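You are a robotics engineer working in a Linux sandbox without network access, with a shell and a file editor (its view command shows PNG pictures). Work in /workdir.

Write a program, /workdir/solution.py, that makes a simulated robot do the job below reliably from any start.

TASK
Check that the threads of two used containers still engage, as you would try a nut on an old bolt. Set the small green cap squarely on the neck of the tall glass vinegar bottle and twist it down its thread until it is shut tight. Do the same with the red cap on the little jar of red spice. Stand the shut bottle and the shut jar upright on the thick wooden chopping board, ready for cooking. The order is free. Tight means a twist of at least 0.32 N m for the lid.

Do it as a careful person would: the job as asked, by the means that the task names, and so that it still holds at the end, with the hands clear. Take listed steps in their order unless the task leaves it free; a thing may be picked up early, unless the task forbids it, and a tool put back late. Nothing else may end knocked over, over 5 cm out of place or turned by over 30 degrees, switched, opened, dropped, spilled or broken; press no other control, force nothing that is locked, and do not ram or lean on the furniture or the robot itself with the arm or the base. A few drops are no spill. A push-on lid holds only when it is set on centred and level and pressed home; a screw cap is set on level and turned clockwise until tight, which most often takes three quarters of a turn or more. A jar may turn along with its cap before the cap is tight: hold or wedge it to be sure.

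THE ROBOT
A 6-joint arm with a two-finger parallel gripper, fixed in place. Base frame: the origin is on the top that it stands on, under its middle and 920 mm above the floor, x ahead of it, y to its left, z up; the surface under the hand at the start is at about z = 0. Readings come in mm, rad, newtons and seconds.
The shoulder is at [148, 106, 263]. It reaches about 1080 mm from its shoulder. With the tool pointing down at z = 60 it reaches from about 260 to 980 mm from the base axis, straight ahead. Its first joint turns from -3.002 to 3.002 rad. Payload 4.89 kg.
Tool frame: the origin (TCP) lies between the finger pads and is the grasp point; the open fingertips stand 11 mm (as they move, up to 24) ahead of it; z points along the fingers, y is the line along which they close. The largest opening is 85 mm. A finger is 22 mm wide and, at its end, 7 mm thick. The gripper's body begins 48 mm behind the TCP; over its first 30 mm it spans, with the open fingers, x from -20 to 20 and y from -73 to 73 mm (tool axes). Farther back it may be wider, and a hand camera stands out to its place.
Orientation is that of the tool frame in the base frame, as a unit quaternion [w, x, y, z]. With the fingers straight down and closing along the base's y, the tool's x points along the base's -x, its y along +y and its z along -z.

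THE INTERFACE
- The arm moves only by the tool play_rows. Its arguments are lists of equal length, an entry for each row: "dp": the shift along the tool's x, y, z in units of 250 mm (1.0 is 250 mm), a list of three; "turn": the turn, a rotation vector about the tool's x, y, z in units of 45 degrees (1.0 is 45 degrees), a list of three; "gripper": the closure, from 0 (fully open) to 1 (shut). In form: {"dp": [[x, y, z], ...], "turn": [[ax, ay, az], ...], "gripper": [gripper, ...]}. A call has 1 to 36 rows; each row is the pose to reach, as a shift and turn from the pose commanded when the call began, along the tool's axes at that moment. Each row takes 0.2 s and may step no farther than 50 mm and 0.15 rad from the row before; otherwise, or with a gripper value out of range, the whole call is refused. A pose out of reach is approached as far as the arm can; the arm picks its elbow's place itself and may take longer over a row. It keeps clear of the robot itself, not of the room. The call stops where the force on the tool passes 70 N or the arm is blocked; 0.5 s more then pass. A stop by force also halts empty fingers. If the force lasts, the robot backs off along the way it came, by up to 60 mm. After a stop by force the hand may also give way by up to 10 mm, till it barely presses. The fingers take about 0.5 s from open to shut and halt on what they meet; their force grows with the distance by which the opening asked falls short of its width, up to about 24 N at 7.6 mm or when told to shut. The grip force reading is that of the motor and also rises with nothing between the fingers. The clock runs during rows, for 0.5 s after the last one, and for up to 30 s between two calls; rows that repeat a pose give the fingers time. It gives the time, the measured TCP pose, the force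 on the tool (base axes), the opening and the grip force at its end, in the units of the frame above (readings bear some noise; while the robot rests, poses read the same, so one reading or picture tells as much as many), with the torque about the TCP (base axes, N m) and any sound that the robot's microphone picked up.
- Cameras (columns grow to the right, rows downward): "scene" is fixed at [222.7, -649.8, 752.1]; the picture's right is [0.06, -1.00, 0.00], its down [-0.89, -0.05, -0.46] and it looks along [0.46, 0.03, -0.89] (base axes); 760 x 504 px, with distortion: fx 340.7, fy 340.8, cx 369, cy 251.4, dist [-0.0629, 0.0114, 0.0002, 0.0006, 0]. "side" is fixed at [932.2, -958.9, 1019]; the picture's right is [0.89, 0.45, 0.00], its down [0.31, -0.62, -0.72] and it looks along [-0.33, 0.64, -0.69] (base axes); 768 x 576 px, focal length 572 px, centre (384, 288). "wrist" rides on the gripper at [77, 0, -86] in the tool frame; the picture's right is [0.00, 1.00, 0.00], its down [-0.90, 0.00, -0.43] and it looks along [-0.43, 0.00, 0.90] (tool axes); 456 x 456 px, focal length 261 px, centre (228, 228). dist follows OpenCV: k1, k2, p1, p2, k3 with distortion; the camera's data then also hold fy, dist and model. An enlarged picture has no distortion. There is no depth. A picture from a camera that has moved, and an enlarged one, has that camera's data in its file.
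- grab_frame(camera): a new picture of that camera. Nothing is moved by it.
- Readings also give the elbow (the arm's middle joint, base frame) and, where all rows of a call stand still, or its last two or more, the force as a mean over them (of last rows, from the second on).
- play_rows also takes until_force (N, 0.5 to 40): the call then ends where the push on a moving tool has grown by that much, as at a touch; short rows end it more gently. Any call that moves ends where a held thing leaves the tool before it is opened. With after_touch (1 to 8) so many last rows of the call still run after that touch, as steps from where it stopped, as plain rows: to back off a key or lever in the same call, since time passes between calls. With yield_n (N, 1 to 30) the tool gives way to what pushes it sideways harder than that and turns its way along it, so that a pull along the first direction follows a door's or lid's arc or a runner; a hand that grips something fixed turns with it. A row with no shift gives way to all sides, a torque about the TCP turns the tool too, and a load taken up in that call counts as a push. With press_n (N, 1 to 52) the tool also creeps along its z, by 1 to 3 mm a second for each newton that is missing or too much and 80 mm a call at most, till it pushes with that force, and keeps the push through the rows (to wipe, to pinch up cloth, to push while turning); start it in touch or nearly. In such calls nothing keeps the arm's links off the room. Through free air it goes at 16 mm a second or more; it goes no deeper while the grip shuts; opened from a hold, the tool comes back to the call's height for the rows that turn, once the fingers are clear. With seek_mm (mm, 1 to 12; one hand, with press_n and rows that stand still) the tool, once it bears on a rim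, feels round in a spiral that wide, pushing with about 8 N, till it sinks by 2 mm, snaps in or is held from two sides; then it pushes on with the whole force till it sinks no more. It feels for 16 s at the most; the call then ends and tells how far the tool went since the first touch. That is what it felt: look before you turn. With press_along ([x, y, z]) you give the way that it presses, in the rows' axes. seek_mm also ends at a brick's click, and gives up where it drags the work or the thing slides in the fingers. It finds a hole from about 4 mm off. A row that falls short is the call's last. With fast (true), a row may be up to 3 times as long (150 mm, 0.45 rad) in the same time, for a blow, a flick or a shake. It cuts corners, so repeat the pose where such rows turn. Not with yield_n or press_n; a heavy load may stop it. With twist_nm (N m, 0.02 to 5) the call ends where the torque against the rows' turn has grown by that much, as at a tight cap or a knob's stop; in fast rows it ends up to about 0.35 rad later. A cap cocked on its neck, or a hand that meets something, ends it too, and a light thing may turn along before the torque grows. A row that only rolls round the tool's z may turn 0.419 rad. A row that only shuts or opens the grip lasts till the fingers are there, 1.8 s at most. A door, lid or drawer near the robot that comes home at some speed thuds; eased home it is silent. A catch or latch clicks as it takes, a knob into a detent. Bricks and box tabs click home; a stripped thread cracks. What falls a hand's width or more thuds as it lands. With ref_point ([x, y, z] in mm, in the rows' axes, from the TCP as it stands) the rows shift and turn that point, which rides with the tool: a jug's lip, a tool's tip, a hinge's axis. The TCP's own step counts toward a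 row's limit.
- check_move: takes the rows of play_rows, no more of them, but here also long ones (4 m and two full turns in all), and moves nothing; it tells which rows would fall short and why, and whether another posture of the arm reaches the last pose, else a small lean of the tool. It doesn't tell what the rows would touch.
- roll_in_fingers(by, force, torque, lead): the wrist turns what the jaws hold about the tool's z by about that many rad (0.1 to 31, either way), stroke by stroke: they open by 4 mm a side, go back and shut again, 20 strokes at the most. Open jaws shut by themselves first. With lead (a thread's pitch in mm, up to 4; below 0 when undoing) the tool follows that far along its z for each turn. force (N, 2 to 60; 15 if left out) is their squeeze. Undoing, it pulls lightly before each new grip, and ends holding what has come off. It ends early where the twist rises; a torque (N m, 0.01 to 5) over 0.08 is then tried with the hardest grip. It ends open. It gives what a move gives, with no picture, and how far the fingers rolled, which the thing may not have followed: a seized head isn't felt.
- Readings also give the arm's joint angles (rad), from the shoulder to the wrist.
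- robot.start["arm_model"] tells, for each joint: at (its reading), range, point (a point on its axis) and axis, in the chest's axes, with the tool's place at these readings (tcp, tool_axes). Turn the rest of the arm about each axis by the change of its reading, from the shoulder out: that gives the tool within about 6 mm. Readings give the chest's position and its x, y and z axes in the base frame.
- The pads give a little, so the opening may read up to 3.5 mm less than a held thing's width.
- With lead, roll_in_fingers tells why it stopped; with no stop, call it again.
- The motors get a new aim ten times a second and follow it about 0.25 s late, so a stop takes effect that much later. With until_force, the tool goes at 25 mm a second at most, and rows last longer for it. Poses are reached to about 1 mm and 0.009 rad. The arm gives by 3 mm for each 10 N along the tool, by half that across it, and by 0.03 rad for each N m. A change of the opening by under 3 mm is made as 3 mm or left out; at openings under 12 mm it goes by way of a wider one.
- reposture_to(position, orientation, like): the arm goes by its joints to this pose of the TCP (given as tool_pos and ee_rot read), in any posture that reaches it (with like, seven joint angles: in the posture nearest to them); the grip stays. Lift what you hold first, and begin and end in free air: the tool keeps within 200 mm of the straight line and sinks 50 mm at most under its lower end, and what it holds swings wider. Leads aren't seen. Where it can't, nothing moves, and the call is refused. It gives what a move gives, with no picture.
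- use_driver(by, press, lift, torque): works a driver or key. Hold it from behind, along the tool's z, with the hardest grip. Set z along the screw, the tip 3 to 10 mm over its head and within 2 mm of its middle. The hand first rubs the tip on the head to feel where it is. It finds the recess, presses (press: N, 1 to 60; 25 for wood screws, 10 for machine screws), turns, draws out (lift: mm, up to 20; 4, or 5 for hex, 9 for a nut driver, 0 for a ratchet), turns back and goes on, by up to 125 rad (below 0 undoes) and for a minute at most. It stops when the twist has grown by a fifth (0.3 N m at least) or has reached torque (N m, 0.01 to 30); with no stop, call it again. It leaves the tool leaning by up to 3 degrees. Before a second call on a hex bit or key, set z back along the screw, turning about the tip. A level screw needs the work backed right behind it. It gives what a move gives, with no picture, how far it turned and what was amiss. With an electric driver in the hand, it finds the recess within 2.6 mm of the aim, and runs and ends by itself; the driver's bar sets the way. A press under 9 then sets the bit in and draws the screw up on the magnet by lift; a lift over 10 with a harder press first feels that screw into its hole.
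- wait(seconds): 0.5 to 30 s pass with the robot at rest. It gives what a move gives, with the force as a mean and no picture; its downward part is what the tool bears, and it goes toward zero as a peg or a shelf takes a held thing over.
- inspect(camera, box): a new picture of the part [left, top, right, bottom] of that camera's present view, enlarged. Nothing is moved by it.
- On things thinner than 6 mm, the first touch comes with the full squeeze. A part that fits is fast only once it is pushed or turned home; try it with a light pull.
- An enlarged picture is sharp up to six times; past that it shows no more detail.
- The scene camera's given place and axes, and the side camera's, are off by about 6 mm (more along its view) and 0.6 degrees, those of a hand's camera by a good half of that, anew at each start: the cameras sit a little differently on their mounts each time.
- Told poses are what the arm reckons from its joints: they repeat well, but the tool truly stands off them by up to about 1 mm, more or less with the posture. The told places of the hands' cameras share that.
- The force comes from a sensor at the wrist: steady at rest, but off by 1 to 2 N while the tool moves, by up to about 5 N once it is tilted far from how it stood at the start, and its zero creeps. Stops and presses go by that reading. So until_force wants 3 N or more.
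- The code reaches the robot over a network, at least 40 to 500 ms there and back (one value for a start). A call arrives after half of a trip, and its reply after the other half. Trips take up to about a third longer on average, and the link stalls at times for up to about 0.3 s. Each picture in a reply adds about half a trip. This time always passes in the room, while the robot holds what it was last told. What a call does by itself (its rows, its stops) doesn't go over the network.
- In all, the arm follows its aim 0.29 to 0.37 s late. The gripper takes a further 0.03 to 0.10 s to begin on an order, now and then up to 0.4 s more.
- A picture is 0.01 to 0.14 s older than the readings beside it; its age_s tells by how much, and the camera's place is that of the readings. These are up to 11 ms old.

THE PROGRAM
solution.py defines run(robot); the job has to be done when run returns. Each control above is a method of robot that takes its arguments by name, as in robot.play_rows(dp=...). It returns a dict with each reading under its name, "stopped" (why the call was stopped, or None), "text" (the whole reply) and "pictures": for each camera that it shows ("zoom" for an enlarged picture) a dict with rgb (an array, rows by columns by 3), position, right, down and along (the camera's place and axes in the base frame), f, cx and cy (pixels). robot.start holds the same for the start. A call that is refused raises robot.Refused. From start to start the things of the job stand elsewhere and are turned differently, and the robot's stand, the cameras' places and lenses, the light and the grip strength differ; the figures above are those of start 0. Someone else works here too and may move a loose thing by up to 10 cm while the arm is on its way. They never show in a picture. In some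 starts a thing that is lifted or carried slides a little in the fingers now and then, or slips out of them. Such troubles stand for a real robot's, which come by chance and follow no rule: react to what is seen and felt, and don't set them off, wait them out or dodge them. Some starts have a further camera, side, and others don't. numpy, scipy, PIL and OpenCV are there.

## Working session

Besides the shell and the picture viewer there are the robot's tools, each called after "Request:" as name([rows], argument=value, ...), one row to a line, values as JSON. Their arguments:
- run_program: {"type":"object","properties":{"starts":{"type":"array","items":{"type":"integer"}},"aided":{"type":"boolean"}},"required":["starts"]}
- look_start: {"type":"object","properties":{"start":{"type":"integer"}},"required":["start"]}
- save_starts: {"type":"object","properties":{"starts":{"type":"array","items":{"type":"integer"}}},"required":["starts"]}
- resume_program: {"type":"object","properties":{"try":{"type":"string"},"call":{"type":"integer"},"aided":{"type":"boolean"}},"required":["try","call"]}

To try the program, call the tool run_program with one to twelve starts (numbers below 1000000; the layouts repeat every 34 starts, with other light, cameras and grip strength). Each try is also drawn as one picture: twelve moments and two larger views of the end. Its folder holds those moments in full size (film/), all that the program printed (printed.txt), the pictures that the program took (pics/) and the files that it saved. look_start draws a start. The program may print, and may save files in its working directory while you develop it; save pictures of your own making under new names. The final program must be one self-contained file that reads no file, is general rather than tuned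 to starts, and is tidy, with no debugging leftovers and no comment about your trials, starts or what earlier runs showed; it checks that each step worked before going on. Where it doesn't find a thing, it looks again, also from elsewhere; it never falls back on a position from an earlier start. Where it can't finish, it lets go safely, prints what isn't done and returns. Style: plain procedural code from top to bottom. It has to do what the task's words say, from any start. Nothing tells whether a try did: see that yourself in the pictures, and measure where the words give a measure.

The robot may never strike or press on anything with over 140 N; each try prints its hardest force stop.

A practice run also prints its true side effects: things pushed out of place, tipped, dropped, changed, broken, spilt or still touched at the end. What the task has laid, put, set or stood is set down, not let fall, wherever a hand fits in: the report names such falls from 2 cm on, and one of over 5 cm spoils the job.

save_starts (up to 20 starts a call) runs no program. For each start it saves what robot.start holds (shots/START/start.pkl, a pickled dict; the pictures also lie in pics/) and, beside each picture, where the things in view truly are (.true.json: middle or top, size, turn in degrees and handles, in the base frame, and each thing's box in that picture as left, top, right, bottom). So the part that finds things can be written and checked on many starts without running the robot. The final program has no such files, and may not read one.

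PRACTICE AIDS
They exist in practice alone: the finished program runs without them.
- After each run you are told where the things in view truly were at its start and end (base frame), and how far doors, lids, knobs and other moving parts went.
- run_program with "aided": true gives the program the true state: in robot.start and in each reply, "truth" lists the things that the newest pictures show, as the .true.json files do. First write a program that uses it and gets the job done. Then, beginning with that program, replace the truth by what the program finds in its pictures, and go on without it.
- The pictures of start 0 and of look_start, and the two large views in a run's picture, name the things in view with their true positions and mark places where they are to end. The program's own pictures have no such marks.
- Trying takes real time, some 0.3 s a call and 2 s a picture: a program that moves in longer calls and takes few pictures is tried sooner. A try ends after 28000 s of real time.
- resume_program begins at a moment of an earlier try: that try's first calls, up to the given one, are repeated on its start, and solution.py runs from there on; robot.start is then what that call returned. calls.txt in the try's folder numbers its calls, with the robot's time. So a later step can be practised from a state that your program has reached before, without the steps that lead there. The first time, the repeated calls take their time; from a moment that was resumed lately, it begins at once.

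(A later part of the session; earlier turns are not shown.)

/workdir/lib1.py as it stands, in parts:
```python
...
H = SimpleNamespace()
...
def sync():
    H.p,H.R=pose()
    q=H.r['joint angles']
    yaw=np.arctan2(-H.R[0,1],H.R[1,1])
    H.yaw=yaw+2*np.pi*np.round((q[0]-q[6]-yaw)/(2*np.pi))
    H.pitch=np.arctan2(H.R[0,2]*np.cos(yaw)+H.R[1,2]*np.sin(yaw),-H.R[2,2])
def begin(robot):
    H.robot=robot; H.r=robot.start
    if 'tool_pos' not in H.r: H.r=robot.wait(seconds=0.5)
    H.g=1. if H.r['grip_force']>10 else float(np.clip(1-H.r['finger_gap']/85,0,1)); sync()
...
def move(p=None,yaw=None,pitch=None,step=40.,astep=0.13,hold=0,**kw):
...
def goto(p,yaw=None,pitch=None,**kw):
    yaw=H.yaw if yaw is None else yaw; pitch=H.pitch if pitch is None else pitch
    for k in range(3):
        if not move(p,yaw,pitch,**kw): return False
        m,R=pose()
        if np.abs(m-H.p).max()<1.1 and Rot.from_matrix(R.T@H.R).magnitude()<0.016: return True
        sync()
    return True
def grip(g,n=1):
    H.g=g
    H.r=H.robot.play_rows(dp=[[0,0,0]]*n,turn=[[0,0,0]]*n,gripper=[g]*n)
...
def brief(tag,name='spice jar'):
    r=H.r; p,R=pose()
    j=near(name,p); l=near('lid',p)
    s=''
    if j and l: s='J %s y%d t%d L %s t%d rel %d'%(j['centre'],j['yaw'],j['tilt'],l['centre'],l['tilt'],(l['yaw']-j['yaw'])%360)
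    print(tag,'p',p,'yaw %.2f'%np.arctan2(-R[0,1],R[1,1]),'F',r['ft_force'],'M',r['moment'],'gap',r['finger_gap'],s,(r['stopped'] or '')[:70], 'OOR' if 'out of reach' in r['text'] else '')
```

```bash
cd /workdir; cat runs/006_start9/calls.txt | sed -n 64,105p | tr '\n' ';'; ls runs/006_start9/film
```

```text
64 122.7 s play_rows;65 124.3 s play_rows;66 124.7 s inspect;67 132.2 s play_rows;68 133.4 s play_rows;69 134.6 s play_rows;70 136.0 s play_rows;71 137.6 s play_rows;72 139.5 s play_rows;73 141.0 s play_rows;74 143.4 s play_rows;75 145.4 s play_rows;76 147.3 s play_rows;77 149.3 s play_rows;78 151.3 s play_rows;79 153.3 s play_rows;80 155.3 s play_rows;81 157.4 s play_rows;82 159.4 s play_rows;83 161.3 s play_rows;84 163.4 s play_rows;85 165.3 s play_rows;86 167.3 s play_rows;87 170.1 s play_rows;88 171.6 s play_rows;89 175.8 s play_rows;90 176.9 s play_rows;91 178.1 s play_rows;92 179.3 s play_rows;93 181.3 s play_rows;94 183.1 s play_rows;95 185.3 s play_rows;96 186.5 s play_rows;97 189.7 s play_rows;98 191.6 s play_rows;99 193.6 s play_rows;100 195.6 s play_rows;101 197.6 s play_rows;102 199.6 s play_rows;103 201.6 s play_rows;104 203.6 s play_rows;105 205.5 s play_rows;00_124s.png
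01_132s.png
02_147s.png
03_155s.png
04_165s.png
05_176s.png
06_196s.png
07_208s.png
08_222s.png
09_235s.png
10_263s.png
11_273s.png
```

View /workdir/runs/006_start9/film.png

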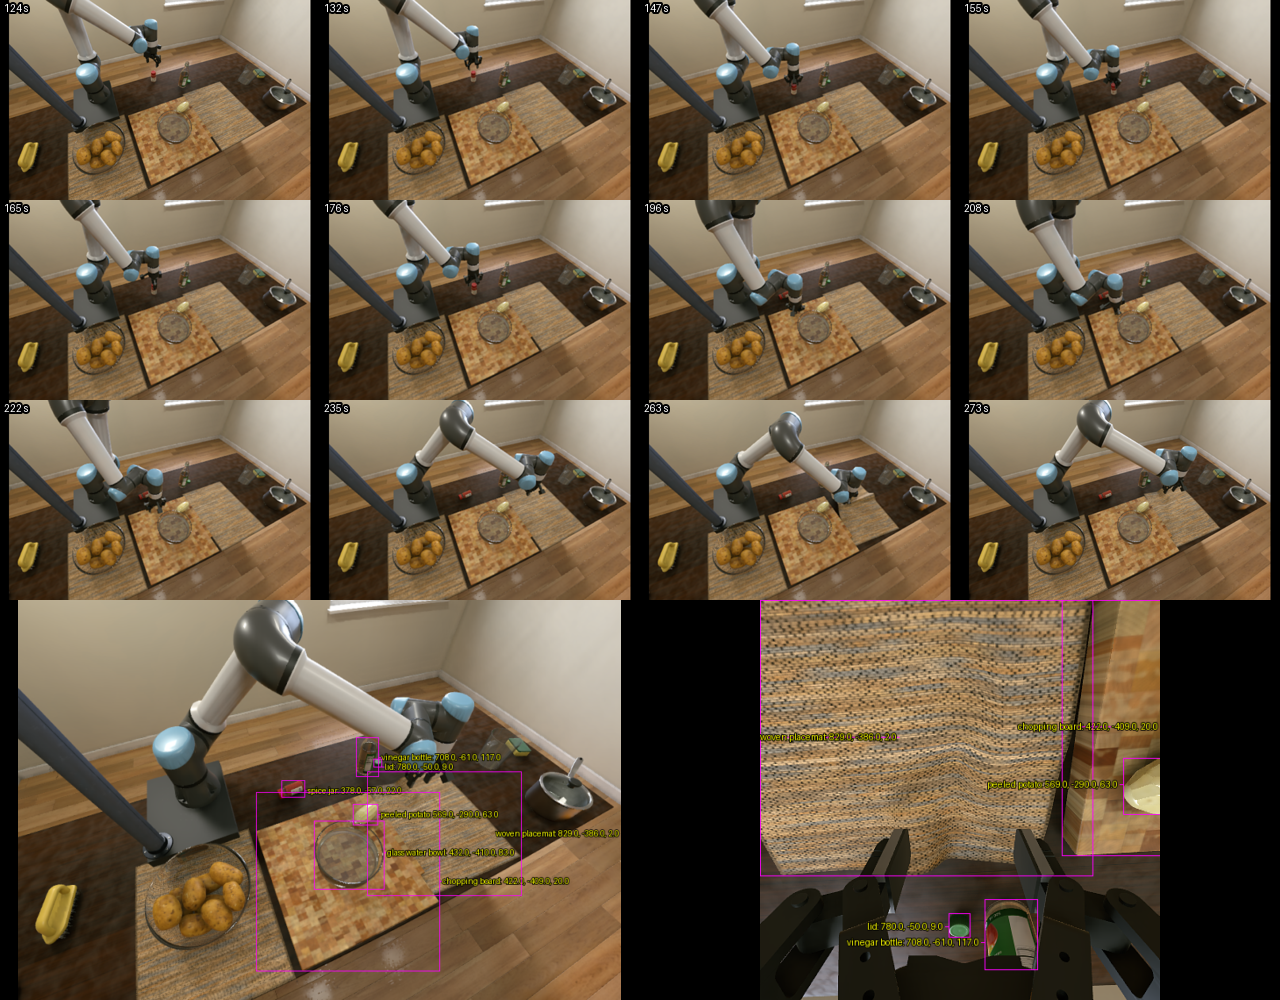

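```bash
cd /workdir; cat lib1.py > solution.py; cat >> solution.py <<'E'
def run(robot):
    begin(robot)
    brief('begin'); print(H.r['text'])
    H.g=0.3
    goto([455,-51,150],1.5,0); brief('a')
    goto([455,-51,110]); brief('b')
    grip(1); brief('grip')
    for z in range(120,210,10):
        ok=move([455,-51,z]); brief('lift')
        if not ok: print(H.r['text']); break
    robot.grab_frame(camera='wrist')
E
```

```text
(no output)
```

Request:
resume_program(try="runs/006_start9", call=89, aided=true)

```text
start 9: the program ran to its end; ended at 192 s after 13 calls; force stops 0; side effects: spice jar/cap is still touched; picture: runs/007_start9/film.png
truly, at the start (base frame, mm): vinegar bottle middle [708.0, -61.0, 117.0], turned 69.0 degrees; spice jar middle [497.0, 81.0, 50.0], turned 126.0 degrees; chopping board middle [422.0, -410.0, 20.0], turned 180.0 degrees
truly, at the end (base frame, mm): vinegar bottle middle [708.0, -61.0, 117.0], turned 69.0 degrees; spice jar middle [454.0, -52.0, 140.0], turned -90.0 degrees; chopping board middle [422.0, -410.0, 20.0], turned 180.0 degrees; lid middle [454.0, -52.0, 184.0], turned 76.0 degrees; peeled potato middle [569.0, -290.0, 63.0], turned -161.0 degrees; lid middle [780.0, -50.0, 9.0], turned 180.0 degrees; glass water bowl middle [432.0, -410.0, 83.0], turned -180.0 degrees
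begin p [450.2 -50.  112.3] yaw 1.51 F [0.1, -1.3, -0.3] M [0.18, 0.01, 0.0] gap 60.1 J [455.0, -51.0, 50.0] y-90 t0 L [455.0, -51.0, 95.0] t0 rel 166  
time_s: 175.8
tool_pos: [450.2, -50.0, 112.3]
ee_rot: [0.0, -0.684, 0.73, 0.001]
ft_force: [0.1, -1.3, -0.3]
moment: [0.18, 0.01, 0.0]
finger_gap: 60.1
grip_force: 0.0
joint angles: [-0.476, 0.136, 0.0, 2.433, 2.567, 1.569, -1.983]
elbow: [115.0, -20.1, 684.1]
joints allow a turn about the tool's z of: [4.887, -1.047]
chest position: [0.1, -0.0, 263.0]
chest axes: [[1.0, 0.0, 0.0], [0.0, 1.0, 0.0], [0.0, 0.0, 1.0]]
a p [454.8 -50.5 149.8] yaw 1.50 F [-0.2, -1.3, -1.1] M [0.18, -0.02, 0.0] gap 60.1 J [455.0, -51.0, 50.0] y-90 t0 L [455.0, -51.0, 95.0] t0 rel 166  
b p [455.4 -50.7 109.6] yaw 1.50 F [0.1, -0.2, 0.0] M [0.03, 0.01, 0.01] gap 60.1 J [455.0, -51.0, 50.0] y-90 t0 L [455.0, -51.0, 95.0] t0 rel 166  
grip p [455.  -50.5 110.1] yaw 1.50 F [0.3, -0.6, 0.1] M [0.09, 0.07, 0.01] gap 39.3 J [455.0, -51.0, 50.0] y-90 t0 L [455.0, -51.0, 95.0] t0 rel 166  
lift p [454.7 -50.6 119.8] yaw 1.50 F [0.2, -0.5, -2.3] M [0.05, 0.03, 0.0] gap 39.3 J [454.0, -51.0, 60.0] y-90 t0 L [455.0, -51.0, 104.0] t0 rel 166  
lift p [454.8 -50.6 129.6] yaw 1.50 F [0.5, -0.5, -2.6] M [0.06, 0.06, -0.01] gap 39.3 J [454.0, -51.0, 70.0] y-90 t0 L [455.0, -51.0, 114.0] t0 rel 166  
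lift p [454.9 -50.3 139.9] yaw 1.50 F [0.3, -1.2, -2.4] M [0.18, 0.04, 0.0] gap 39.3 J [455.0, -51.0, 80.0] y-90 t0 L [455.0, -51.0, 125.0] t0 rel 166  
lift p [454.6 -50.4 150.3] yaw 1.50 F [0.1, -1.1, -2.9] M [0.15, 0.01, -0.01] gap 39.3 J [454.0, -51.0, 90.0] y-90 t0 L [455.0, -51.0, 135.0] t0 rel 166  
lift p [454.6 -50.3 160. ] yaw 1.50 F [0.6, -0.9, -2.6] M [0.12, 0.08, -0.01] gap 39.3 J [454.0, -51.0, 100.0] y-90 t0 L [455.0, -51.0, 145.0] t0 rel 166  
lift p [454.6 -50.2 170.2] yaw 1.50 F [0.1, 0.1, -2.7] M [-0.02, 0.03, 0.0] gap 39.3 J [454.0, -51.0, 110.0] y-90 t0 L [455.0, -51.0, 155.0] t0 rel 166  
lift p [454.5 -50.1 179.5] yaw 1.50 F [0.5, -0.8, -2.4] M [0.11, 0.07, 0.0] gap 39.3 J [454.0, -51.0, 120.0] y-90 t0 L [454.0, -51.0, 164.0] t0 rel 166  
lift p [454.9 -50.5 190.7] yaw 1.50 F [-0.2, -0.5, -2.4] M [0.07, -0.03, -0.01] gap 39.3 J [454.0, -51.0, 130.0] y-90 t0 L [455.0, -51.0, 175.0] t0 rel 166  
lift p [454.4 -51.  199.9] yaw 1.50 F [0.0, -0.9, -1.9] M [0.12, 0.0, -0.01] gap 39.3 J [454.0, -52.0, 140.0] y-90 t0 L [454.0, -52.0, 185.0] t0 rel 166
```

```bash
cd /workdir; ./last 300
```

```text
runs/007_start9
begin p [450.2 -50.  112.3] yaw 1.51 F [0.1, -1.3, -0.3] M [0.18, 0.01, 0] gap 60.1 J [455, -51, 50] y-90 t0 L [455, -51, 95] t0 rel 166  
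time_s: 175.8
tool_pos: [450.2, -50, 112.3]
ee_rot: [0, -0.684, 0.73, 0.001]
ft_force: [0.1, -1.3, -0.3]
moment: [0.18, 0.01, 0]
finger_gap: 60.1
grip_force: 0
joint angles: [-0.476, 0.136, 0, 2.433, 2.567, 1.569, -1.983]
elbow: [115, -20.1, 684.1]
joints allow a turn about the tool's z of: [4.887, -1.047]
chest position: [0.1, -0, 263]
chest axes: [[1, 0, 0], [0, 1, 0], [0, 0, 1]]
a p [454.8 -50.5 149.8] yaw 1.50 F [-0.2, -1.3, -1.1] M [0.18, -0.02, 0] gap 60.1 J [455, -51, 50] y-90 t0 L [455, -51, 95] t0 rel 166  
b p [455.4 -50.7 109.6] yaw 1.50 F [0.1, -0.2, 0] M [0.03, 0.01, 0.01] gap 60.1 J [455, -51, 50] y-90 t0 L [455, -51, 95] t0 rel 166  
grip p [455.  -50.5 110.1] yaw 1.50 F [0.3, -0.6, 0.1] M [0.09, 0.07, 0.01] gap 39.3 J [455, -51, 50] y-90 t0 L [455, -51, 95] t0 rel 166  
lift p [454.7 -50.6 119.8] yaw 1.50 F [0.2, -0.5, -2.3] M [0.05, 0.03, 0] gap 39.3 J [454, -51, 60] y-90 t0 L [455, -51, 104] t0 rel 166  
lift p [454.8 -50.6 129.6] yaw 1.50 F [0.5, -0.5, -2.6] M [0.06, 0.06, -0.01] gap 39.3 J [454, -51, 70] y-90 t0 L [455, -51, 114] t0 rel 166  
lift p [454.9 -50.3 139.9] yaw 1.50 F [0.3, -1.2, -2.4] M [0.18, 0.04, 0] gap 39.3 J [455, -51, 80] y-90 t0 L [455, -51, 125] t0 rel 166  
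lift p [454.6 -50.4 150.3] yaw 1.50 F [0.1, -1.1, -2.9] M [0.15, 0.01, -0.01] gap 39.3 J [454, -51, 90] y-90 t0 L [455, -51, 135] t0 rel 166  
lift p [454.6 -50.3 160. ] yaw 1.50 F [0.6, -0.9, -2.6] M [0.12, 0.08, -0.01] gap 39.3 J [454, -51, 100] y-90 t0 L [455, -51, 145] t0 rel 166  
lift p [454.6 -50.2 170.2] yaw 1.50 F [0.1, 0.1, -2.7] M [-0.02, 0.03, 0] gap 39.3 J [454, -51, 110] y-90 t0 L [455, -51, 155] t0 rel 166  
lift p [454.5 -50.1 179.5] yaw 1.50 F [0.5, -0.8, -2.4] M [0.11, 0.07, 0] gap 39.3 J [454, -51, 120] y-90 t0 L [454, -51, 164] t0 rel 166  
lift p [454.9 -50.5 190.7] yaw 1.50 F [-0.2, -0.5, -2.4] M [0.07, -0.03, -0.01] gap 39.3 J [454, -51, 130] y-90 t0 L [455, -51, 175] t0 rel 166  
lift p [454.4 -51.  199.9] yaw 1.50 F [0, -0.9, -1.9] M [0.12, 0, -0.01] gap 39.3 J [454, -52, 140] y-90 t0 L [454, -52, 185] t0 rel 166  
```

```bash
cd /workdir; cat lib1.py > solution.py; cat >> solution.py <<'E'
def run(robot):
    begin(robot)
    brief('begin'); print(H.r['grip_force'])
    ok=move([455,-51,200],1.5,0); brief('lift'); print(H.r['text'])
    robot.grab_frame(camera='wrist')
E
```

```text
(no output)
```

Request:
resume_program(try="runs/006_start9", call=93, aided=true)

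```text
start 9: the program ran to its end; ended at 184 s after 2 calls; force stops 0; side effects: spice jar/cap is still touched; picture: runs/008_start9/film.png
truly, at the start (base frame, mm): vinegar bottle middle [708.0, -61.0, 117.0], turned 69.0 degrees; spice jar middle [497.0, 81.0, 50.0], turned 126.0 degrees; chopping board middle [422.0, -410.0, 20.0], turned 180.0 degrees
truly, at the end (base frame, mm): vinegar bottle middle [708.0, -61.0, 117.0], turned 69.0 degrees; spice jar middle [455.0, -52.0, 140.0], turned -89.0 degrees; chopping board middle [422.0, -410.0, 20.0], turned 180.0 degrees; lid middle [455.0, -51.0, 185.0], turned 76.0 degrees; peeled potato middle [569.0, -290.0, 63.0], turned -161.0 degrees; lid middle [780.0, -50.0, 9.0], turned 180.0 degrees; glass water bowl middle [432.0, -410.0, 83.0], turned -180.0 degrees
begin p [454.6 -50.4 109.7] yaw 1.50 F [-0.1, -0.9, 0.4] M [0.13, 0.02, 0.01] gap 39.3 J [455.0, -51.0, 50.0] y-90 t0 L [455.0, -51.0, 95.0] t0 rel 166  
24.9
lift p [455.1 -50.5 199.9] yaw 1.50 F [0.2, -0.8, -2.5] M [0.11, 0.01, -0.01] gap 39.3 J [455.0, -52.0, 140.0] y-89 t0 L [455.0, -51.0, 185.0] t0 rel 165  
time_s: 182.9
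tool_pos: [455.1, -50.5, 199.9]
ee_rot: [-0.003, -0.683, 0.73, -0.002]
ft_force: [0.2, -0.8, -2.5]
moment: [0.11, 0.01, -0.01]
finger_gap: 39.3
grip_force: 24.6
joint angles: [-0.466, -0.072, 0.0, 2.318, 2.246, 1.578, -1.97]
elbow: [36.0, 20.1, 686.9]
joints allow a turn about the tool's z of: [4.887, -1.047]
chest position: [0.1, -0.0, 263.0]
chest axes: [[1.0, 0.0, 0.0], [0.0, 1.0, 0.0], [0.0, 0.0, 1.0]]
```

```bash
cd /workdir; cat lib1.py > solution.py; cat >> solution.py <<'E'
def test(xy,z):
    goto([*xy,z+150],1.5,0); grip(0.76); brief('gap')
    goto([*xy,z+135]); move([*xy,z+120],step=2,until_force=4); brief('touch')
    for n in (20,35,52):
        move(hold=4,press_n=n); brief('press%d'%n)
        for i in range(3):
            move(yaw=H.yaw-0.2,astep=0.05,press_n=n); brief('  roll')
    for k in range(2):
        move(H.p-[0,0,1.5]); brief('more')
        for i in range(2):
            move(yaw=H.yaw-0.2,astep=0.05); brief('  roll')
    move(H.p+[0,0,60]); sync(); grip(0.3); goto([*xy,z+150],1.5,0); brief('free')
def run(robot):
    begin(robot)
    to=[380,-250]; z2=40
    move([*to,200],1.5,0);move([*to,z2+122]); move([*to,z2+100],step=2,until_force=4); brief('set'); grip(0.3)
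    test(to,40)
E
```

```text
(no output)
```

Request:
resume_program(try="runs/008_start9", call=95, aided=true)

```text
start 9: the program ran to its end; ended at 242 s after 29 calls; force stops 1, the hardest at 70 N; side effects: none; picture: runs/009_start9/film.png
truly, at the start (base frame, mm): vinegar bottle middle [708.0, -61.0, 117.0], turned 69.0 degrees; spice jar middle [497.0, 81.0, 50.0], turned 126.0 degrees; chopping board middle [422.0, -410.0, 20.0], turned 180.0 degrees
truly, at the end (base frame, mm): vinegar bottle middle [708.0, -61.0, 117.0], turned 69.0 degrees; spice jar middle [446.0, -49.0, 50.0], turned -92.0 degrees; chopping board middle [422.0, -410.0, 20.0], turned 180.0 degrees; glass water bowl middle [432.0, -410.0, 83.0], turned 180.0 degrees; peeled potato middle [569.0, -290.0, 63.0], turned -161.0 degrees; lid middle [446.0, -49.0, 95.0], turned 73.0 degrees; potato middle [84.0, -325.0, 72.0], turned 136.0 degrees; potato middle [95.0, -398.0, 88.0], turned -85.0 degrees; potato middle [43.0, -425.0, 77.0], turned 123.0 degrees; large glass bowl middle [16.0, -358.0, 59.0], turned 180.0 degrees; potato middle [11.0, -311.0, 34.0], turned -175.0 degrees; potato middle [-6.0, -347.0, 83.0], turned -88.0 degrees; potato middle [18.0, -380.0, 34.0], turned 171.0 degrees
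 50.0] y-92 t0 L [446.0, -49.0, 95.0] t0 rel 165  
press35 p [ 381.4 -251.3   63.1] yaw 0.90 F [-0.9, 1.4, 31.3] M [0.24, 0.11, 0.02] gap 23.7 J [446.0, -49.0, 50.0] y-92 t0 L [446.0, -49.0, 95.0] t0 rel 165  
  roll p [ 381.1 -252.    62.9] yaw 0.70 F [-2.2, -0.2, 35.6] M [0.18, 0.13, 0.05] gap 22.1 J [446.0, -49.0, 50.0] y-92 t0 L [446.0, -49.0, 95.0] t0 rel 165  
  roll p [ 381.2 -252.2   62.2] yaw 0.50 F [-0.3, 1.5, 33.2] M [0.09, 0.04, -0.08] gap 26.0 J [446.0, -49.0, 50.0] y-92 t0 L [446.0, -49.0, 95.0] t0 rel 165  
  roll p [ 381.6 -252.5   61.7] yaw 0.31 F [-1.8, -0.4, 33.5] M [0.01, 0.11, 0.2] gap 25.5 J [446.0, -49.0, 50.0] y-92 t0 L [446.0, -49.0, 95.0] t0 rel 165  
press52 p [ 381.9 -252.3   48.3] yaw 0.30 F [1.4, -3.9, 14.1] M [0.04, 0.09, 0.05] gap 57.2 J [446.0, -49.0, 50.0] y-92 t0 L [446.0, -49.0, 95.0] t0 rel 165  
  roll p [ 380.4 -250.4   24.7] yaw 0.10 F [1.0, 1.4, 19.7] M [0.14, 0.08, 0.15] gap 87.9 J [446.0, -49.0, 50.0] y-92 t0 L [446.0, -49.0, 95.0] t0 rel 165  
  roll p [ 382.9 -251.8   23.4] yaw -0.07 F [2.0, 7.3, 58.0] M [-0.31, 0.13, 0.55] gap 87.9 J [446.0, -49.0, 50.0] y-92 t0 L [446.0, -49.0, 95.0] t0 rel 165  
  roll p [ 383.  -252.6   26.5] yaw -0.12 F [0.6, -0.9, 8.4] M [0.07, 0.12, -0.04] gap 87.6 J [446.0, -49.0, 50.0] y-92 t0 L [446.0, -49.0, 95.0] t0 rel 165 stopped in row 3: the force on the tool passed its limit at 70 N (the  
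more p [ 383.  -252.4   26.3] yaw -0.12 F [-2.6, -0.9, 11.8] M [0.18, 0.08, 0.05] gap 87.9 J [446.0, -49.0, 50.0] y-92 t0 L [446.0, -49.0, 95.0] t0 rel 165  
  roll p [ 383.6 -253.2   25.8] yaw -0.31 F [-0.4, -3.0, 10.6] M [0.16, 0.07, 0.15] gap 87.9 J [446.0, -49.0, 50.0] y-92 t0 L [446.0, -49.0, 95.0] t0 rel 165  
  roll p [ 383.6 -253.1   26. ] yaw -0.51 F [-1.7, -2.3, 13.0] M [0.17, 0.13, 0.16] gap 87.9 J [446.0, -49.0, 50.0] y-92 t0 L [446.0, -49.0, 95.0] t0 rel 165  
more p [ 383.6 -253.    25.7] yaw -0.51 F [0.2, -1.3, 17.1] M [0.14, 0.15, 0.07] gap 87.9 J [446.0, -49.0, 50.0] y-92 t0 L [446.0, -49.0, 95.0] t0 rel 165  
  roll p [ 383.4 -253.2   25.2] yaw -0.71 F [-1.0, -1.8, 14.6] M [0.13, 0.05, 0.17] gap 87.9 J [446.0, -49.0, 50.0] y-92 t0 L [446.0, -49.0, 95.0] t0 rel 165  
  roll p [ 383.4 -253.4   25.2] yaw -0.91 F [-0.7, -2.3, 14.9] M [0.17, 0.15, 0.15] gap 87.9 J [446.0, -49.0, 50.0] y-92 t0 L [446.0, -49.0, 95.0] t0 rel 165  
free p [ 380.6 -250.5  190.5] yaw 1.50 F [0.7, -0.9, -1.2] M [0.12, 0.09, 0.0] gap 60.1 J [446.0, -49.0, 50.0] y-92 t0 L [446.0, -49.0, 95.0] t0 rel 165
```

```bash
cd /workdir; ./last 300 | head -12; cat runs/009_start9/calls.txt | sed -n 92,102p | tr '\n' ';'
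```

```text
runs/009_start9
set p [ 380.2 -250.   140.3] yaw 1.50 F [-0.2, -0.5, -0.1] M [0.08, -0.02, 0.01] gap 0 J [446, -49, 50] y-92 t0 L [446, -49, 95] t0 rel 165  
gap p [ 380.2 -249.8  190. ] yaw 1.50 F [-0.1, -0.6, -0.8] M [0.08, -0.01, 0.01] gap 20.8 J [446, -49, 50] y-92 t0 L [446, -49, 95] t0 rel 165  
touch p [ 380.3 -250.1  160.2] yaw 1.50 F [0.3, -0.6, -0.2] M [0.09, 0.04, 0.01] gap 20.8 J [446, -49, 50] y-92 t0 L [446, -49, 95] t0 rel 165  
press20 p [ 380.4 -249.9  130.1] yaw 1.50 F [0.2, -0.1, -0.4] M [0.01, 0.02, 0.02] gap 20.8 J [446, -49, 50] y-92 t0 L [446, -49, 95] t0 rel 165  
  roll p [ 380.2 -250.2  105.9] yaw 1.30 F [0.4, -0.8, -0.2] M [0.1, 0.06, 0.01] gap 20.8 J [446, -49, 50] y-92 t0 L [446, -49, 95] t0 rel 165  
  roll p [ 380.2 -250.1   82.3] yaw 1.10 F [0.3, -0.5, -0.3] M [0.06, 0.05, 0.01] gap 20.8 J [446, -49, 50] y-92 t0 L [446, -49, 95] t0 rel 165  
  roll p [ 381.  -250.7   64.1] yaw 0.90 F [0.7, 0.9, 20.2] M [0.23, 0.05, 0.06] gap 18.7 J [446, -49, 50] y-92 t0 L [446, -49, 95] t0 rel 165  
press35 p [ 381.4 -251.3   63.1] yaw 0.90 F [-0.9, 1.4, 31.3] M [0.24, 0.11, 0.02] gap 23.7 J [446, -49, 50] y-92 t0 L [446, -49, 95] t0 rel 165  
  roll p [ 381.1 -252.    62.9] yaw 0.70 F [-2.2, -0.2, 35.6] M [0.18, 0.13, 0.05] gap 22.1 J [446, -49, 50] y-92 t0 L [446, -49, 95] t0 rel 165  
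  roll p [ 381.2 -252.2   62.2] yaw 0.50 F [-0.3, 1.5, 33.2] M [0.09, 0.04, -0.08] gap 26 J [446, -49, 50] y-92 t0 L [446, -49, 95] t0 rel 165  
  roll p [ 381.6 -252.5   61.7] yaw 0.31 F [-1.8, -0.4, 33.5] M [0.01, 0.11, 0.2] gap 25.5 J [446, -49, 50] y-92 t0 L [446, -49, 95] t0 rel 165  
92 179.3 s play_rows;93 181.3 s play_rows;94 183.1 s play_rows;95 183.4 s grab_frame;96 185.8 s play_rows;97 187.0 s play_rows;98 190.2 s play_rows;99 191.8 s play_rows;100 193.1 s play_rows;101 194.5 s play_rows;102 195.7 s play_rows;
```

```bash
cd /workdir; cat lib1.py > solution.py; cat >> solution.py <<'E'
def fric(z):
    p0=H.p.copy()
    move(hold=5,press_n=20); brief('press')
    for d in (3,3,3,-6,-3,-3):
        move(H.p+[0,d,0],step=1,press_n=20); brief(' drag')
    move(H.p+[0,1.5,0],step=1,press_n=20); brief(' drag')
    for i in range(4):
        move(yaw=H.yaw-0.15,astep=0.05,press_n=20); brief('  roll')
    for i in range(3):
        move(yaw=H.yaw+0.2,astep=0.05,press_n=20); brief('  roll')
    move(H.p+[0,0,20]); sync(); brief('up')
def run(robot):
    begin(robot); H.g=0.2
    goto([446,-49,190],0,0); goto([446,-49,75]); grip(1); brief('grip')
    move([446,-49,80]); H.r=robot.wait(seconds=1); print(H.r['text'][-120:]); brief('w')
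    move([446,-49,65],step=2,until_force=4)
    fric(0)
    move([446,-49,135],0,0); brief('lift')
    if not move([380,-250,135],step=25): brief('lost'); return
    move([380,-250,100],step=2,until_force=4); brief('set')
    if H.r['finger_gap']<30: return
    fric(40)
    move(H.p-[0,0,25],step=2,until_force=4); brief('set'); grip(0.2); move(H.p+[0,0,100])
E
```

```text
(no output)
```

Request:
resume_program(try="runs/009_start9", call=97, aided=true)

```text
start 9: the program ran to its end; ended at 269 s after 45 calls; force stops 0; side effects: none; picture: runs/010_start9/film.png
truly, at the start (base frame, mm): vinegar bottle middle [708.0, -61.0, 117.0], turned 69.0 degrees; spice jar middle [497.0, 81.0, 50.0], turned 126.0 degrees; chopping board middle [422.0, -410.0, 20.0], turned 180.0 degrees
truly, at the end (base frame, mm): vinegar bottle middle [708.0, -61.0, 117.0], turned 69.0 degrees; spice jar middle [380.0, -251.0, 90.0], turned -93.0 degrees; chopping board middle [422.0, -410.0, 20.0], turned 180.0 degrees; lid middle [380.0, -251.0, 135.0], turned 72.0 degrees; glass water bowl middle [432.0, -410.0, 83.0], turned 180.0 degrees; peeled potato middle [569.0, -290.0, 63.0], turned -161.0 degrees; potato middle [84.0, -325.0, 72.0], turned 136.0 degrees; potato middle [95.0, -398.0, 88.0], turned -85.0 degrees; potato middle [43.0, -425.0, 77.0], turned 123.0 degrees; large glass bowl middle [16.0, -358.0, 59.0], turned 180.0 degrees; potato middle [11.0, -311.0, 34.0], turned -175.0 degrees; potato middle [-6.0, -347.0, 83.0], turned -88.0 degrees; potato middle [18.0, -380.0, 34.0], turned 171.0 degrees
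ag p [ 381.2 -247.8  107.4] yaw -0.00 F [-1.6, -7.4, 16.7] M [-0.13, 0.11, 0.0] gap 43.2 J [381.0, -248.0, 90.0] y-93 t1 L [381.0, -247.0, 135.0] t1 rel 165  
 drag p [ 381.1 -245.4  107.3] yaw -0.00 F [-0.3, -8.2, 18.2] M [-0.15, 0.02, 0.0] gap 43.2 J [381.0, -246.0, 90.0] y-93 t1 L [381.0, -245.0, 135.0] t1 rel 165  
 drag p [ 381.4 -246.9  107.2] yaw -0.00 F [0.3, 4.0, 19.7] M [0.36, -0.08, 0.0] gap 43.2 J [381.0, -247.0, 90.0] y-93 t0 L [381.0, -247.0, 135.0] t0 rel 165  
 drag p [ 381.4 -249.8  107. ] yaw -0.00 F [-0.1, 3.8, 15.5] M [0.2, -0.14, 0.01] gap 43.2 J [381.0, -250.0, 90.0] y-93 t0 L [381.0, -250.0, 135.0] t0 rel 165  
 drag p [ 381.7 -253.2  107. ] yaw -0.00 F [0.2, 4.4, 18.8] M [0.22, -0.08, 0.02] gap 43.2 J [382.0, -253.0, 90.0] y-93 t0 L [382.0, -253.0, 135.0] t0 rel 165  
 drag p [ 381.7 -253.   107. ] yaw -0.00 F [0.4, 0.2, 17.8] M [0.16, -0.1, 0.01] gap 43.2 J [381.0, -253.0, 90.0] y-93 t0 L [382.0, -253.0, 135.0] t0 rel 165  
  roll p [ 381.7 -252.3  107. ] yaw -0.14 F [0.5, 0.0, 18.0] M [0.16, -0.03, 0.09] gap 43.2 J [382.0, -252.0, 90.0] y-101 t0 L [382.0, -252.0, 135.0] t0 rel 165  
  roll p [ 381.7 -252.6  107. ] yaw -0.30 F [0.2, -0.9, 18.6] M [0.16, -0.06, 0.08] gap 43.2 J [382.0, -252.0, 90.0] y-110 t0 L [382.0, -252.0, 135.0] t0 rel 165  
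  roll p [ 381.7 -253.1  106.9] yaw -0.45 F [1.3, -0.6, 17.8] M [0.11, 0.05, 0.12] gap 43.2 J [382.0, -253.0, 90.0] y-119 t0 L [382.0, -253.0, 135.0] t0 rel 166  
  roll p [ 381.8 -252.9  106.8] yaw -0.59 F [0.5, 0.2, 17.8] M [-0.09, -0.07, 0.07] gap 43.2 J [382.0, -253.0, 90.0] y-127 t0 L [382.0, -253.0, 135.0] t0 rel 165  
  roll p [ 381.8 -253.5  106.8] yaw -0.40 F [0.5, -0.5, 18.4] M [0.12, -0.11, -0.1] gap 43.2 J [382.0, -253.0, 90.0] y-116 t0 L [382.0, -253.0, 135.0] t0 rel 165  
  roll p [ 382.1 -253.6  106.8] yaw -0.20 F [3.0, -3.4, 19.3] M [0.09, 0.02, -0.07] gap 43.2 J [382.0, -253.0, 90.0] y-105 t0 L [382.0, -253.0, 135.0] t0 rel 165  
  roll p [ 382.7 -253.4  107.1] yaw -0.01 F [2.4, -1.3, 16.7] M [0.15, -0.11, -0.12] gap 43.2 J [383.0, -253.0, 90.0] y-94 t0 L [383.0, -253.0, 135.0] t0 rel 166  
up p [ 380.2 -251.1  119.4] yaw -0.00 F [-0.2, -0.8, -2.4] M [0.11, -0.05, -0.01] gap 43.2 J [380.0, -251.0, 102.0] y-93 t0 L [381.0, -251.0, 147.0] t0 rel 165  
set p [ 380.2 -251.2  107.1] yaw -0.00 F [0.2, -0.1, -0.3] M [0.01, 0.02, 0.01] gap 43.2 J [380.0, -251.0, 90.0] y-93 t0 L [380.0, -251.0, 135.0] t0 rel 165 stopped in row 9: the force on the tool changed by as much as was aske
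```

```bash
cd /workdir; ./last 170
```

```text
runs/010_start9
grip p [445.3 -48.4  75.8] yaw 0.01 F [-0.6, -0.5, 2.7] M [0.13, 0.03, 0.01] gap 42.9 J [446, -48, 50] y-92 t0 L [446, -48, 95] t0 rel 165  
[150.9, -38.9, 676]
chest position: [0.1, -0, 263]
chest axes: [[1, 0, 0], [0, 1, 0], [0, 0, 1]]
w p [445.4 -48.2  79.3] yaw 0.01 F [0.6, -1.2, -2.1] M [0.17, 0.09, 0.01] gap 42.9 J [446, -48, 54] y-92 t0 L [446, -48, 98] t0 rel 165  
press p [446.4 -48.6  70.6] yaw 0.01 F [-0.3, 0.1, 15.4] M [0.08, 0.03, 0.02] gap 42.9 J [446, -49, 50] y-92 t0 L [446, -49, 95] t0 rel 165  
 drag p [446.6 -47.8  68.5] yaw 0.00 F [-1.1, -5, 14.5] M [-0.06, 0.04, 0.01] gap 42.9 J [446, -48, 50] y-93 t1 L [446, -48, 95] t1 rel 166  
 drag p [447.  -45.3  67.8] yaw 0.00 F [-1.4, -8.2, 18.1] M [0.01, -0.01, 0.01] gap 42.9 J [447, -46, 50] y-93 t1 L [447, -45, 95] t1 rel 166  
 drag p [447.2 -43.1  68. ] yaw 0.00 F [-0.8, -6.9, 18.4] M [-0.08, 0.06, 0.01] gap 42.9 J [447, -43, 50] y-93 t1 L [447, -43, 95] t1 rel 166  
 drag p [447.2 -44.2  67.5] yaw 0.01 F [0.3, 5.1, 19.7] M [0.25, 0.01, 0] gap 42.9 J [447, -44, 50] y-93 t0 L [447, -44, 95] t0 rel 166  
 drag p [447.3 -47.4  67.5] yaw 0.01 F [0.1, 6, 19.7] M [0.25, 0.01, -0.01] gap 42.9 J [447, -47, 50] y-93 t0 L [447, -47, 95] t0 rel 166  
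 drag p [447.2 -50.4  67.6] yaw 0.01 F [0.9, 6.4, 19.3] M [0.25, 0.05, -0.01] gap 42.9 J [447, -50, 50] y-93 t0 L [447, -51, 95] t0 rel 166  
 drag p [447.2 -50.4  67.5] yaw 0.00 F [-0.2, 4.2, 19.4] M [0.16, 0.05, -0.01] gap 42.9 J [447, -50, 50] y-93 t0 L [447, -50, 95] t0 rel 166  
  roll p [447.5 -50.8  67.5] yaw -0.14 F [1.1, -0.6, 18.6] M [0.05, -0.01, 0.11] gap 42.9 J [447, -51, 50] y-101 t0 L [447, -51, 95] t0 rel 165  
  roll p [447.7 -51.   67.4] yaw -0.29 F [0.3, -0.8, 18.9] M [0.09, -0.08, 0.14] gap 42.9 J [447, -51, 50] y-110 t0 L [447, -51, 95] t0 rel 166  
  roll p [448.  -51.1  67.4] yaw -0.44 F [0.4, 0.1, 19.4] M [0, -0.1, 0.1] gap 43.2 J [448, -51, 50] y-118 t0 L [448, -51, 95] t0 rel 165  
  roll p [448.  -51.3  67.4] yaw -0.59 F [0.7, -0.5, 18.8] M [0.02, 0, 0.1] gap 43.2 J [448, -51, 50] y-127 t0 L [448, -51, 95] t0 rel 166  
  roll p [447.6 -51.7  67.2] yaw -0.40 F [0.7, -0.7, 19.2] M [0.08, -0.02, -0.11] gap 43.2 J [447, -52, 50] y-116 t0 L [447, -52, 95] t0 rel 165  
  roll p [447.7 -51.4  67.2] yaw -0.20 F [1.2, -0.8, 19.6] M [0.08, -0.03, -0.08] gap 43.2 J [447, -51, 50] y-105 t0 L [447, -51, 95] t0 rel 166  
  roll p [447.9 -51.6  67.2] yaw 0.00 F [0.6, -0.5, 21.4] M [0.16, 0.02, -0.09] gap 43.2 J [448, -52, 50] y-93 t0 L [448, -52, 95] t0 rel 165  
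up p [445.1 -50.4  79.5] yaw 0.01 F [0.4, -0.9, -2.2] M [0.12, 0.05, 0] gap 43.2 J [445, -50, 62] y-93 t0 L [445, -50, 107] t0 rel 165  
lift p [446.2 -48.9 135.4] yaw 0.01 F [0, -0.7, -2.7] M [0.1, 0, -0.01] gap 43.2 J [446, -49, 118] y-93 t0 L [446, -49, 163] t0 rel 165  
set p [ 380.6 -249.8  107.3] yaw -0.00 F [0.7, -0.2, 0.2] M [0.08, 0.1, 0.01] gap 43.2 J [380, -250, 90] y-93 t0 L [381, -250, 135] t0 rel 165 stopped in row 17: the forc
press p [ 380.7 -250.1  107.2] yaw -0.00 F [-3.2, 3.7, 20.4] M [0.21, 0.05, 0.03] gap 43.2 J [380, -250, 90] y-93 t0 L [381, -250, 135] t0 rel 165  
 drag p [ 380.9 -249.5  107.3] yaw -0.00 F [-3.2, -3.6, 18.7] M [0.07, 0.08, 0.01] gap 43.2 J [381, -250, 90] y-93 t1 L [381, -249, 135] t1 rel 165  
 drag p [ 381.2 -247.8  107.4] yaw -0.00 F [-1.6, -7.4, 16.7] M [-0.13, 0.11, 0] gap 43.2 J [381, -248, 90] y-93 t1 L [381, -247, 135] t1 rel 165  
 drag p [ 381.1 -245.4  107.3] yaw -0.00 F [-0.3, -8.2, 18.2] M [-0.15, 0.02, 0] gap 43.2 J [381, -246, 90] y-93 t1 L [381, -245, 135] t1 rel 165  
 drag p [ 381.4 -246.9  107.2] yaw -0.00 F [0.3, 4, 19.7] M [0.36, -0.08, 0] gap 43.2 J [381, -247, 90] y-93 t0 L [381, -247, 135] t0 rel 165  
 drag p [ 381.4 -249.8  107. ] yaw -0.00 F [-0.1, 3.8, 15.5] M [0.2, -0.14, 0.01] gap 43.2 J [381, -250, 90] y-93 t0 L [381, -250, 135] t0 rel 165  
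 drag p [ 381.7 -253.2  107. ] yaw -0.00 F [0.2, 4.4, 18.8] M [0.22, -0.08, 0.02] gap 43.2 J [382, -253, 90] y-93 t0 L [382, -253, 135] t0 rel 165  
 drag p [ 381.7 -253.   107. ] yaw -0.00 F [0.4, 0.2, 17.8] M [0.16, -0.1, 0.01] gap 43.2 J [381, -253, 90] y-93 t0 L [382, -253, 135] t0 rel 165  
  roll p [ 381.7 -252.3  107. ] yaw -0.14 F [0.5, 0, 18] M [0.16, -0.03, 0.09] gap 43.2 J [382, -252, 90] y-101 t0 L [382, -252, 135] t0 rel 165  
  roll p [ 381.7 -252.6  107. ] yaw -0.30 F [0.2, -0.9, 18.6] M [0.16, -0.06, 0.08] gap 43.2 J [382, -252, 90] y-110 t0 L [382, -252, 135] t0 rel 165  
  roll p [ 381.7 -253.1  106.9] yaw -0.45 F [1.3, -0.6, 17.8] M [0.11, 0.05, 0.12] gap 43.2 J [382, -253, 90] y-119 t0 L [382, -253, 135] t0 rel 166  
  roll p [ 381.8 -252.9  106.8] yaw -0.59 F [0.5, 0.2, 17.8] M [-0.09, -0.07, 0.07] gap 43.2 J [382, -253, 90] y-127 t0 L [382, -253, 135] t0 rel 165  
  roll p [ 381.8 -253.5  106.8] yaw -0.40 F [0.5, -0.5, 18.4] M [0.12, -0.11, -0.1] gap 43.2 J [382, -253, 90] y-116 t0 L [382, -253, 135] t0 rel 165  
  roll p [ 382.1 -253.6  106.8] yaw -0.20 F [3, -3.4, 19.3] M [0.09, 0.02, -0.07] gap 43.2 J [382, -253, 90] y-105 t0 L [382, -253, 135] t0 rel 165  
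  roll p [ 382.7 -253.4  107.1] yaw -0.01 F [2.4, -1.3, 16.7] M [0.15, -0.11, -0.12] gap 43.2 J [383, -253, 90] y-94 t0 L [383, -253, 135] t0 rel 166  
up p [ 380.2 -251.1  119.4] yaw -0.00 F [-0.2, -0.8, -2.4] M [0.11, -0.05, -0.01] gap 43.2 J [380, -251, 102] y-93 t0 L [381, -251, 147] t0 rel 165  
set p [ 380.2 -251.2  107.1] yaw -0.00 F [0.2, -0.1, -0.3] M [0.01, 0.02, 0.01] gap 43.2 J [380, -251, 90] y-93 t0 L [380, -251, 135] t0 rel 165 stopped in row 9: the for
```

```bash
cd /workdir; cat lib1.py > solution.py; cat >> solution.py <<'E'
def run(robot):
    begin(robot); H.g=0.0
    xy=[380,-251]
    goto([*xy,170],1.2,0); goto([*xy,125]); move([*xy,90],step=2,until_force=5); brief('touch')
    robot.inspect(camera='wrist',box=[100,200,356,456])
    for n in (20,35,52):
        move(hold=5,press_n=n); brief('press%d'%n)
        for i in range(3):
            move(yaw=H.yaw-0.15,astep=0.05,press_n=n); brief('  roll')
    robot.inspect(camera='wrist',box=[100,200,356,456])
    for k in range(3):
        move(H.p-[0,0,1.5]); brief('more')
        if H.r['stopped']: break
        for i in range(3):
            move(yaw=H.yaw-0.15,astep=0.05); brief('  roll')
        if H.r['ft_force'][2]>64: break
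    move(H.p+[0,0,60]); sync(); brief('free')
E
```

```text
(no output)
```

Request:
resume_program(try="runs/010_start9", call=142, aided=true)

```text
start 9: the program ran to its end; ended at 321 s after 30 calls; force stops 0; side effects: none; picture: runs/011_start9/film.png
truly, at the start (base frame, mm): vinegar bottle middle [708.0, -61.0, 117.0], turned 69.0 degrees; spice jar middle [497.0, 81.0, 50.0], turned 126.0 degrees; chopping board middle [422.0, -410.0, 20.0], turned 180.0 degrees
truly, at the end (base frame, mm): vinegar bottle middle [708.0, -61.0, 117.0], turned 69.0 degrees; spice jar middle [384.0, -255.0, 90.0], turned 126.0 degrees; chopping board middle [422.0, -410.0, 20.0], turned 180.0 degrees; lid middle [384.0, -255.0, 135.0], turned -80.0 degrees; glass water bowl middle [432.0, -410.0, 83.0], turned 180.0 degrees; peeled potato middle [569.0, -290.0, 63.0], turned -162.0 degrees; potato middle [84.0, -325.0, 72.0], turned 136.0 degrees; potato middle [95.0, -398.0, 88.0], turned -85.0 degrees; potato middle [43.0, -425.0, 77.0], turned 123.0 degrees; large glass bowl middle [16.0, -358.0, 59.0], turned 180.0 degrees; potato middle [11.0, -311.0, 34.0], turned -175.0 degrees; potato middle [18.0, -380.0, 34.0], turned 171.0 degrees; potato middle [-6.0, -347.0, 83.0], turned -88.0 degrees; woven placemat middle [-14.0, -391.0, 1.0], its own corners [[181.0, -151.0, 1.0], [-209.0, -151.0, 1.0], [-209.0, -631.0, 1.0], [181.0, -631.0, 1.0]], 100% lying open; potato middle [-20.0, -423.0, 56.0], turned 174.0 degrees
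J [381.0, -253.0, 90.0] y-144 t0 L [382.0, -253.0, 134.0] t0 rel 157  
  roll p [ 382.  -254.    94.2] yaw 0.01 F [-1.4, 2.0, 51.6] M [0.44, 0.1, 0.25] gap 85.3 J [382.0, -252.0, 90.0] y-152 t0 L [382.0, -252.0, 134.0] t0 rel 157  
  roll p [ 382.  -254.3   94.2] yaw -0.14 F [-1.3, 3.2, 52.2] M [0.45, 0.07, 0.21] gap 85.3 J [382.0, -253.0, 90.0] y-160 t0 L [382.0, -253.0, 134.0] t0 rel 156  
more p [ 382.1 -253.9   94.2] yaw -0.14 F [-1.3, 1.9, 54.3] M [0.46, 0.06, 0.02] gap 85.3 J [382.0, -253.0, 90.0] y-161 t0 L [382.0, -253.0, 134.0] t0 rel 157  
  roll p [ 382.3 -254.3   94.2] yaw -0.28 F [-1.0, 4.3, 58.0] M [0.42, 0.05, 0.27] gap 85.3 J [382.0, -253.0, 90.0] y-167 t0 L [382.0, -253.0, 134.0] t0 rel 155  
  roll p [ 382.9 -254.2   94.4] yaw -0.43 F [-2.3, 3.3, 57.4] M [0.37, -0.11, 0.25] gap 85.3 J [383.0, -253.0, 90.0] y-175 t0 L [383.0, -253.0, 134.0] t0 rel 155  
  roll p [ 382.5 -254.5   94.4] yaw -0.58 F [-0.6, 3.8, 56.7] M [0.32, -0.17, 0.23] gap 85.3 J [383.0, -253.0, 90.0] y176 t0 L [383.0, -253.0, 134.0] t0 rel 155  
more p [ 383.  -254.6   94.4] yaw -0.59 F [-2.5, 3.4, 59.5] M [0.34, -0.21, 0.05] gap 85.3 J [383.0, -253.0, 90.0] y176 t0 L [383.0, -253.0, 134.0] t0 rel 155  
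  roll p [ 382.8 -254.4   94.3] yaw -0.73 F [-0.6, 2.4, 59.4] M [0.33, -0.07, 0.26] gap 85.3 J [383.0, -253.0, 90.0] y169 t0 L [383.0, -253.0, 134.0] t0 rel 154  
  roll p [ 382.8 -254.4   94.4] yaw -0.88 F [0.2, 4.6, 59.7] M [0.3, -0.15, 0.3] gap 85.3 J [383.0, -253.0, 90.0] y160 t0 L [383.0, -253.0, 134.0] t0 rel 155  
  roll p [ 383.4 -254.6   94.3] yaw -1.03 F [0.1, 4.1, 58.7] M [0.17, -0.12, 0.27] gap 85.3 J [384.0, -253.0, 90.0] y152 t0 L [384.0, -254.0, 134.0] t0 rel 154  
more p [ 383.6 -254.6   94.3] yaw -1.04 F [-0.4, 3.6, 61.2] M [0.23, -0.13, 0.05] gap 85.3 J [384.0, -254.0, 90.0] y151 t0 L [384.0, -254.0, 134.0] t0 rel 155  
  roll p [ 383.9 -254.6   94.3] yaw -1.18 F [0.2, 3.3, 61.5] M [0.2, -0.11, 0.28] gap 85.3 J [384.0, -254.0, 90.0] y144 t0 L [384.0, -254.0, 134.0] t0 rel 154  
  roll p [ 383.7 -254.8   94.3] yaw -1.33 F [1.9, 3.1, 61.0] M [0.11, -0.08, 0.27] gap 85.3 J [384.0, -254.0, 90.0] y135 t0 L [384.0, -254.0, 134.0] t0 rel 154  
  roll p [ 383.6 -255.4   94.1] yaw -1.48 F [1.8, 2.4, 61.1] M [0.11, -0.12, 0.27] gap 85.3 J [384.0, -255.0, 90.0] y127 t0 L [384.0, -255.0, 134.0] t0 rel 154  
free p [ 379.9 -251.5  130.4] yaw -1.49 F [-0.3, -0.1, -1.3] M [0.0, -0.05, -0.01] gap 85.3 J [384.0, -255.0, 90.0] y126 t0 L [384.0, -255.0, 135.0] t0 rel 154
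```

```bash
cd /workdir; cat > mont.py <<'E'
import cv2,glob,numpy as np,sys
d=sorted(glob.glob('runs/*'))[-1] if len(sys.argv)<2 or sys.argv[1]=='-' else sys.argv[1]
pat=sys.argv[2] if len(sys.argv)>2 else '*'
sz=int(sys.argv[3]) if len(sys.argv)>3 else 456
fs=sorted(f for f in glob.glob(f'{d}/pics/{pat}.png') if '000_' not in f)
ims=[]
for f in fs:
    i=cv2.imread(f); s=sz/max(i.shape[:2]); i=cv2.resize(i,None,fx=s,fy=s,interpolation=cv2.INTER_AREA); o=np.zeros((sz,sz,3),np.uint8); o[:i.shape[0],:i.shape[1]]=i[:sz,:sz]
    cv2.putText(o,f.split('/')[-1][:-4],(3,14),0,0.45,(0,255,255),1); ims.append(o)
n=min(len(ims),max(1,1400//sz))
while len(ims)%n: ims.append(ims[0]*0)
cv2.imwrite('v/a.jpg',np.vstack([np.hstack(ims[i:i+n]) for i in range(0,len(ims),n)]))
E
./last 170 | head -14; python3 mont.py
```

```text
runs/011_start9
touch p [ 380.3 -251.5   95.7] yaw 1.20 F [-0.1, -0.4, 0.3] M [0.07, 0, 0] gap 85.3 J [380, -251, 90] y-93 t0 L [380, -251, 135] t0 rel 165 stopped in row 17: the force o
press20 p [ 380.5 -252.2   95. ] yaw 1.20 F [-1.2, 2, 19.2] M [-0.03, 0.13, 0] gap 85.3 J [380, -251, 90] y-93 t0 L [380, -251, 135] t0 rel 165  
  roll p [ 380.8 -252.7   95. ] yaw 1.06 F [-1.1, 0, 19.2] M [0.09, 0.08, 0.16] gap 85.3 J [380, -252, 90] y-102 t0 L [380, -252, 135] t0 rel 166  
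  roll p [ 381.2 -253.1   94.9] yaw 0.91 F [-1.3, 0.6, 20.9] M [0.1, 0.09, 0.15] gap 85.3 J [381, -252, 90] y-110 t0 L [381, -252, 135] t0 rel 165  
  roll p [ 381.1 -253.3   94.9] yaw 0.76 F [-1.2, -1, 19] M [0.18, 0.07, 0.07] gap 85.3 J [380, -252, 90] y-119 t0 L [381, -252, 135] t0 rel 166  
press35 p [ 381.2 -253.5   94.6] yaw 0.75 F [-2.2, 0, 36] M [0.24, 0.14, 0] gap 85.3 J [381, -252, 90] y-119 t0 L [381, -252, 135] t0 rel 165  
  roll p [ 381.2 -253.6   94.6] yaw 0.61 F [-2, 0.5, 35.5] M [0.24, 0.09, 0.18] gap 85.3 J [381, -253, 90] y-124 t0 L [381, -253, 135] t0 rel 162  
  roll p [ 381.3 -253.4   94.6] yaw 0.46 F [-2.6, 0.6, 35] M [0.24, 0.1, 0.13] gap 85.3 J [381, -252, 90] y-132 t0 L [381, -252, 135] t0 rel 162  
  roll p [ 381.4 -253.6   94.7] yaw 0.31 F [-2.9, 1.6, 33.7] M [0.3, 0.04, 0.15] gap 85.3 J [381, -252, 90] y-141 t0 L [381, -252, 135] t0 rel 162  
press52 p [ 381.5 -254.1   94.3] yaw 0.30 F [-3.8, 3, 51.8] M [0.37, 0.09, 0.01] gap 85.3 J [381, -252, 90] y-141 t0 L [381, -252, 135] t0 rel 162  
  roll p [ 381.6 -254.3   94.2] yaw 0.17 F [-3.9, 4.1, 52.5] M [0.42, 0.08, 0.28] gap 85.3 J [381, -253, 90] y-144 t0 L [382, -253, 134] t0 rel 157  
  roll p [ 382.  -254.    94.2] yaw 0.01 F [-1.4, 2, 51.6] M [0.44, 0.1, 0.25] gap 85.3 J [382, -252, 90] y-152 t0 L [382, -252, 134] t0 rel 157  
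  roll p [ 382.  -254.3   94.2] yaw -0.14 F [-1.3, 3.2, 52.2] M [0.45, 0.07, 0.21] gap 85.3 J [382, -253, 90] y-160 t0 L [382, -253, 134] t0 rel 156  
```

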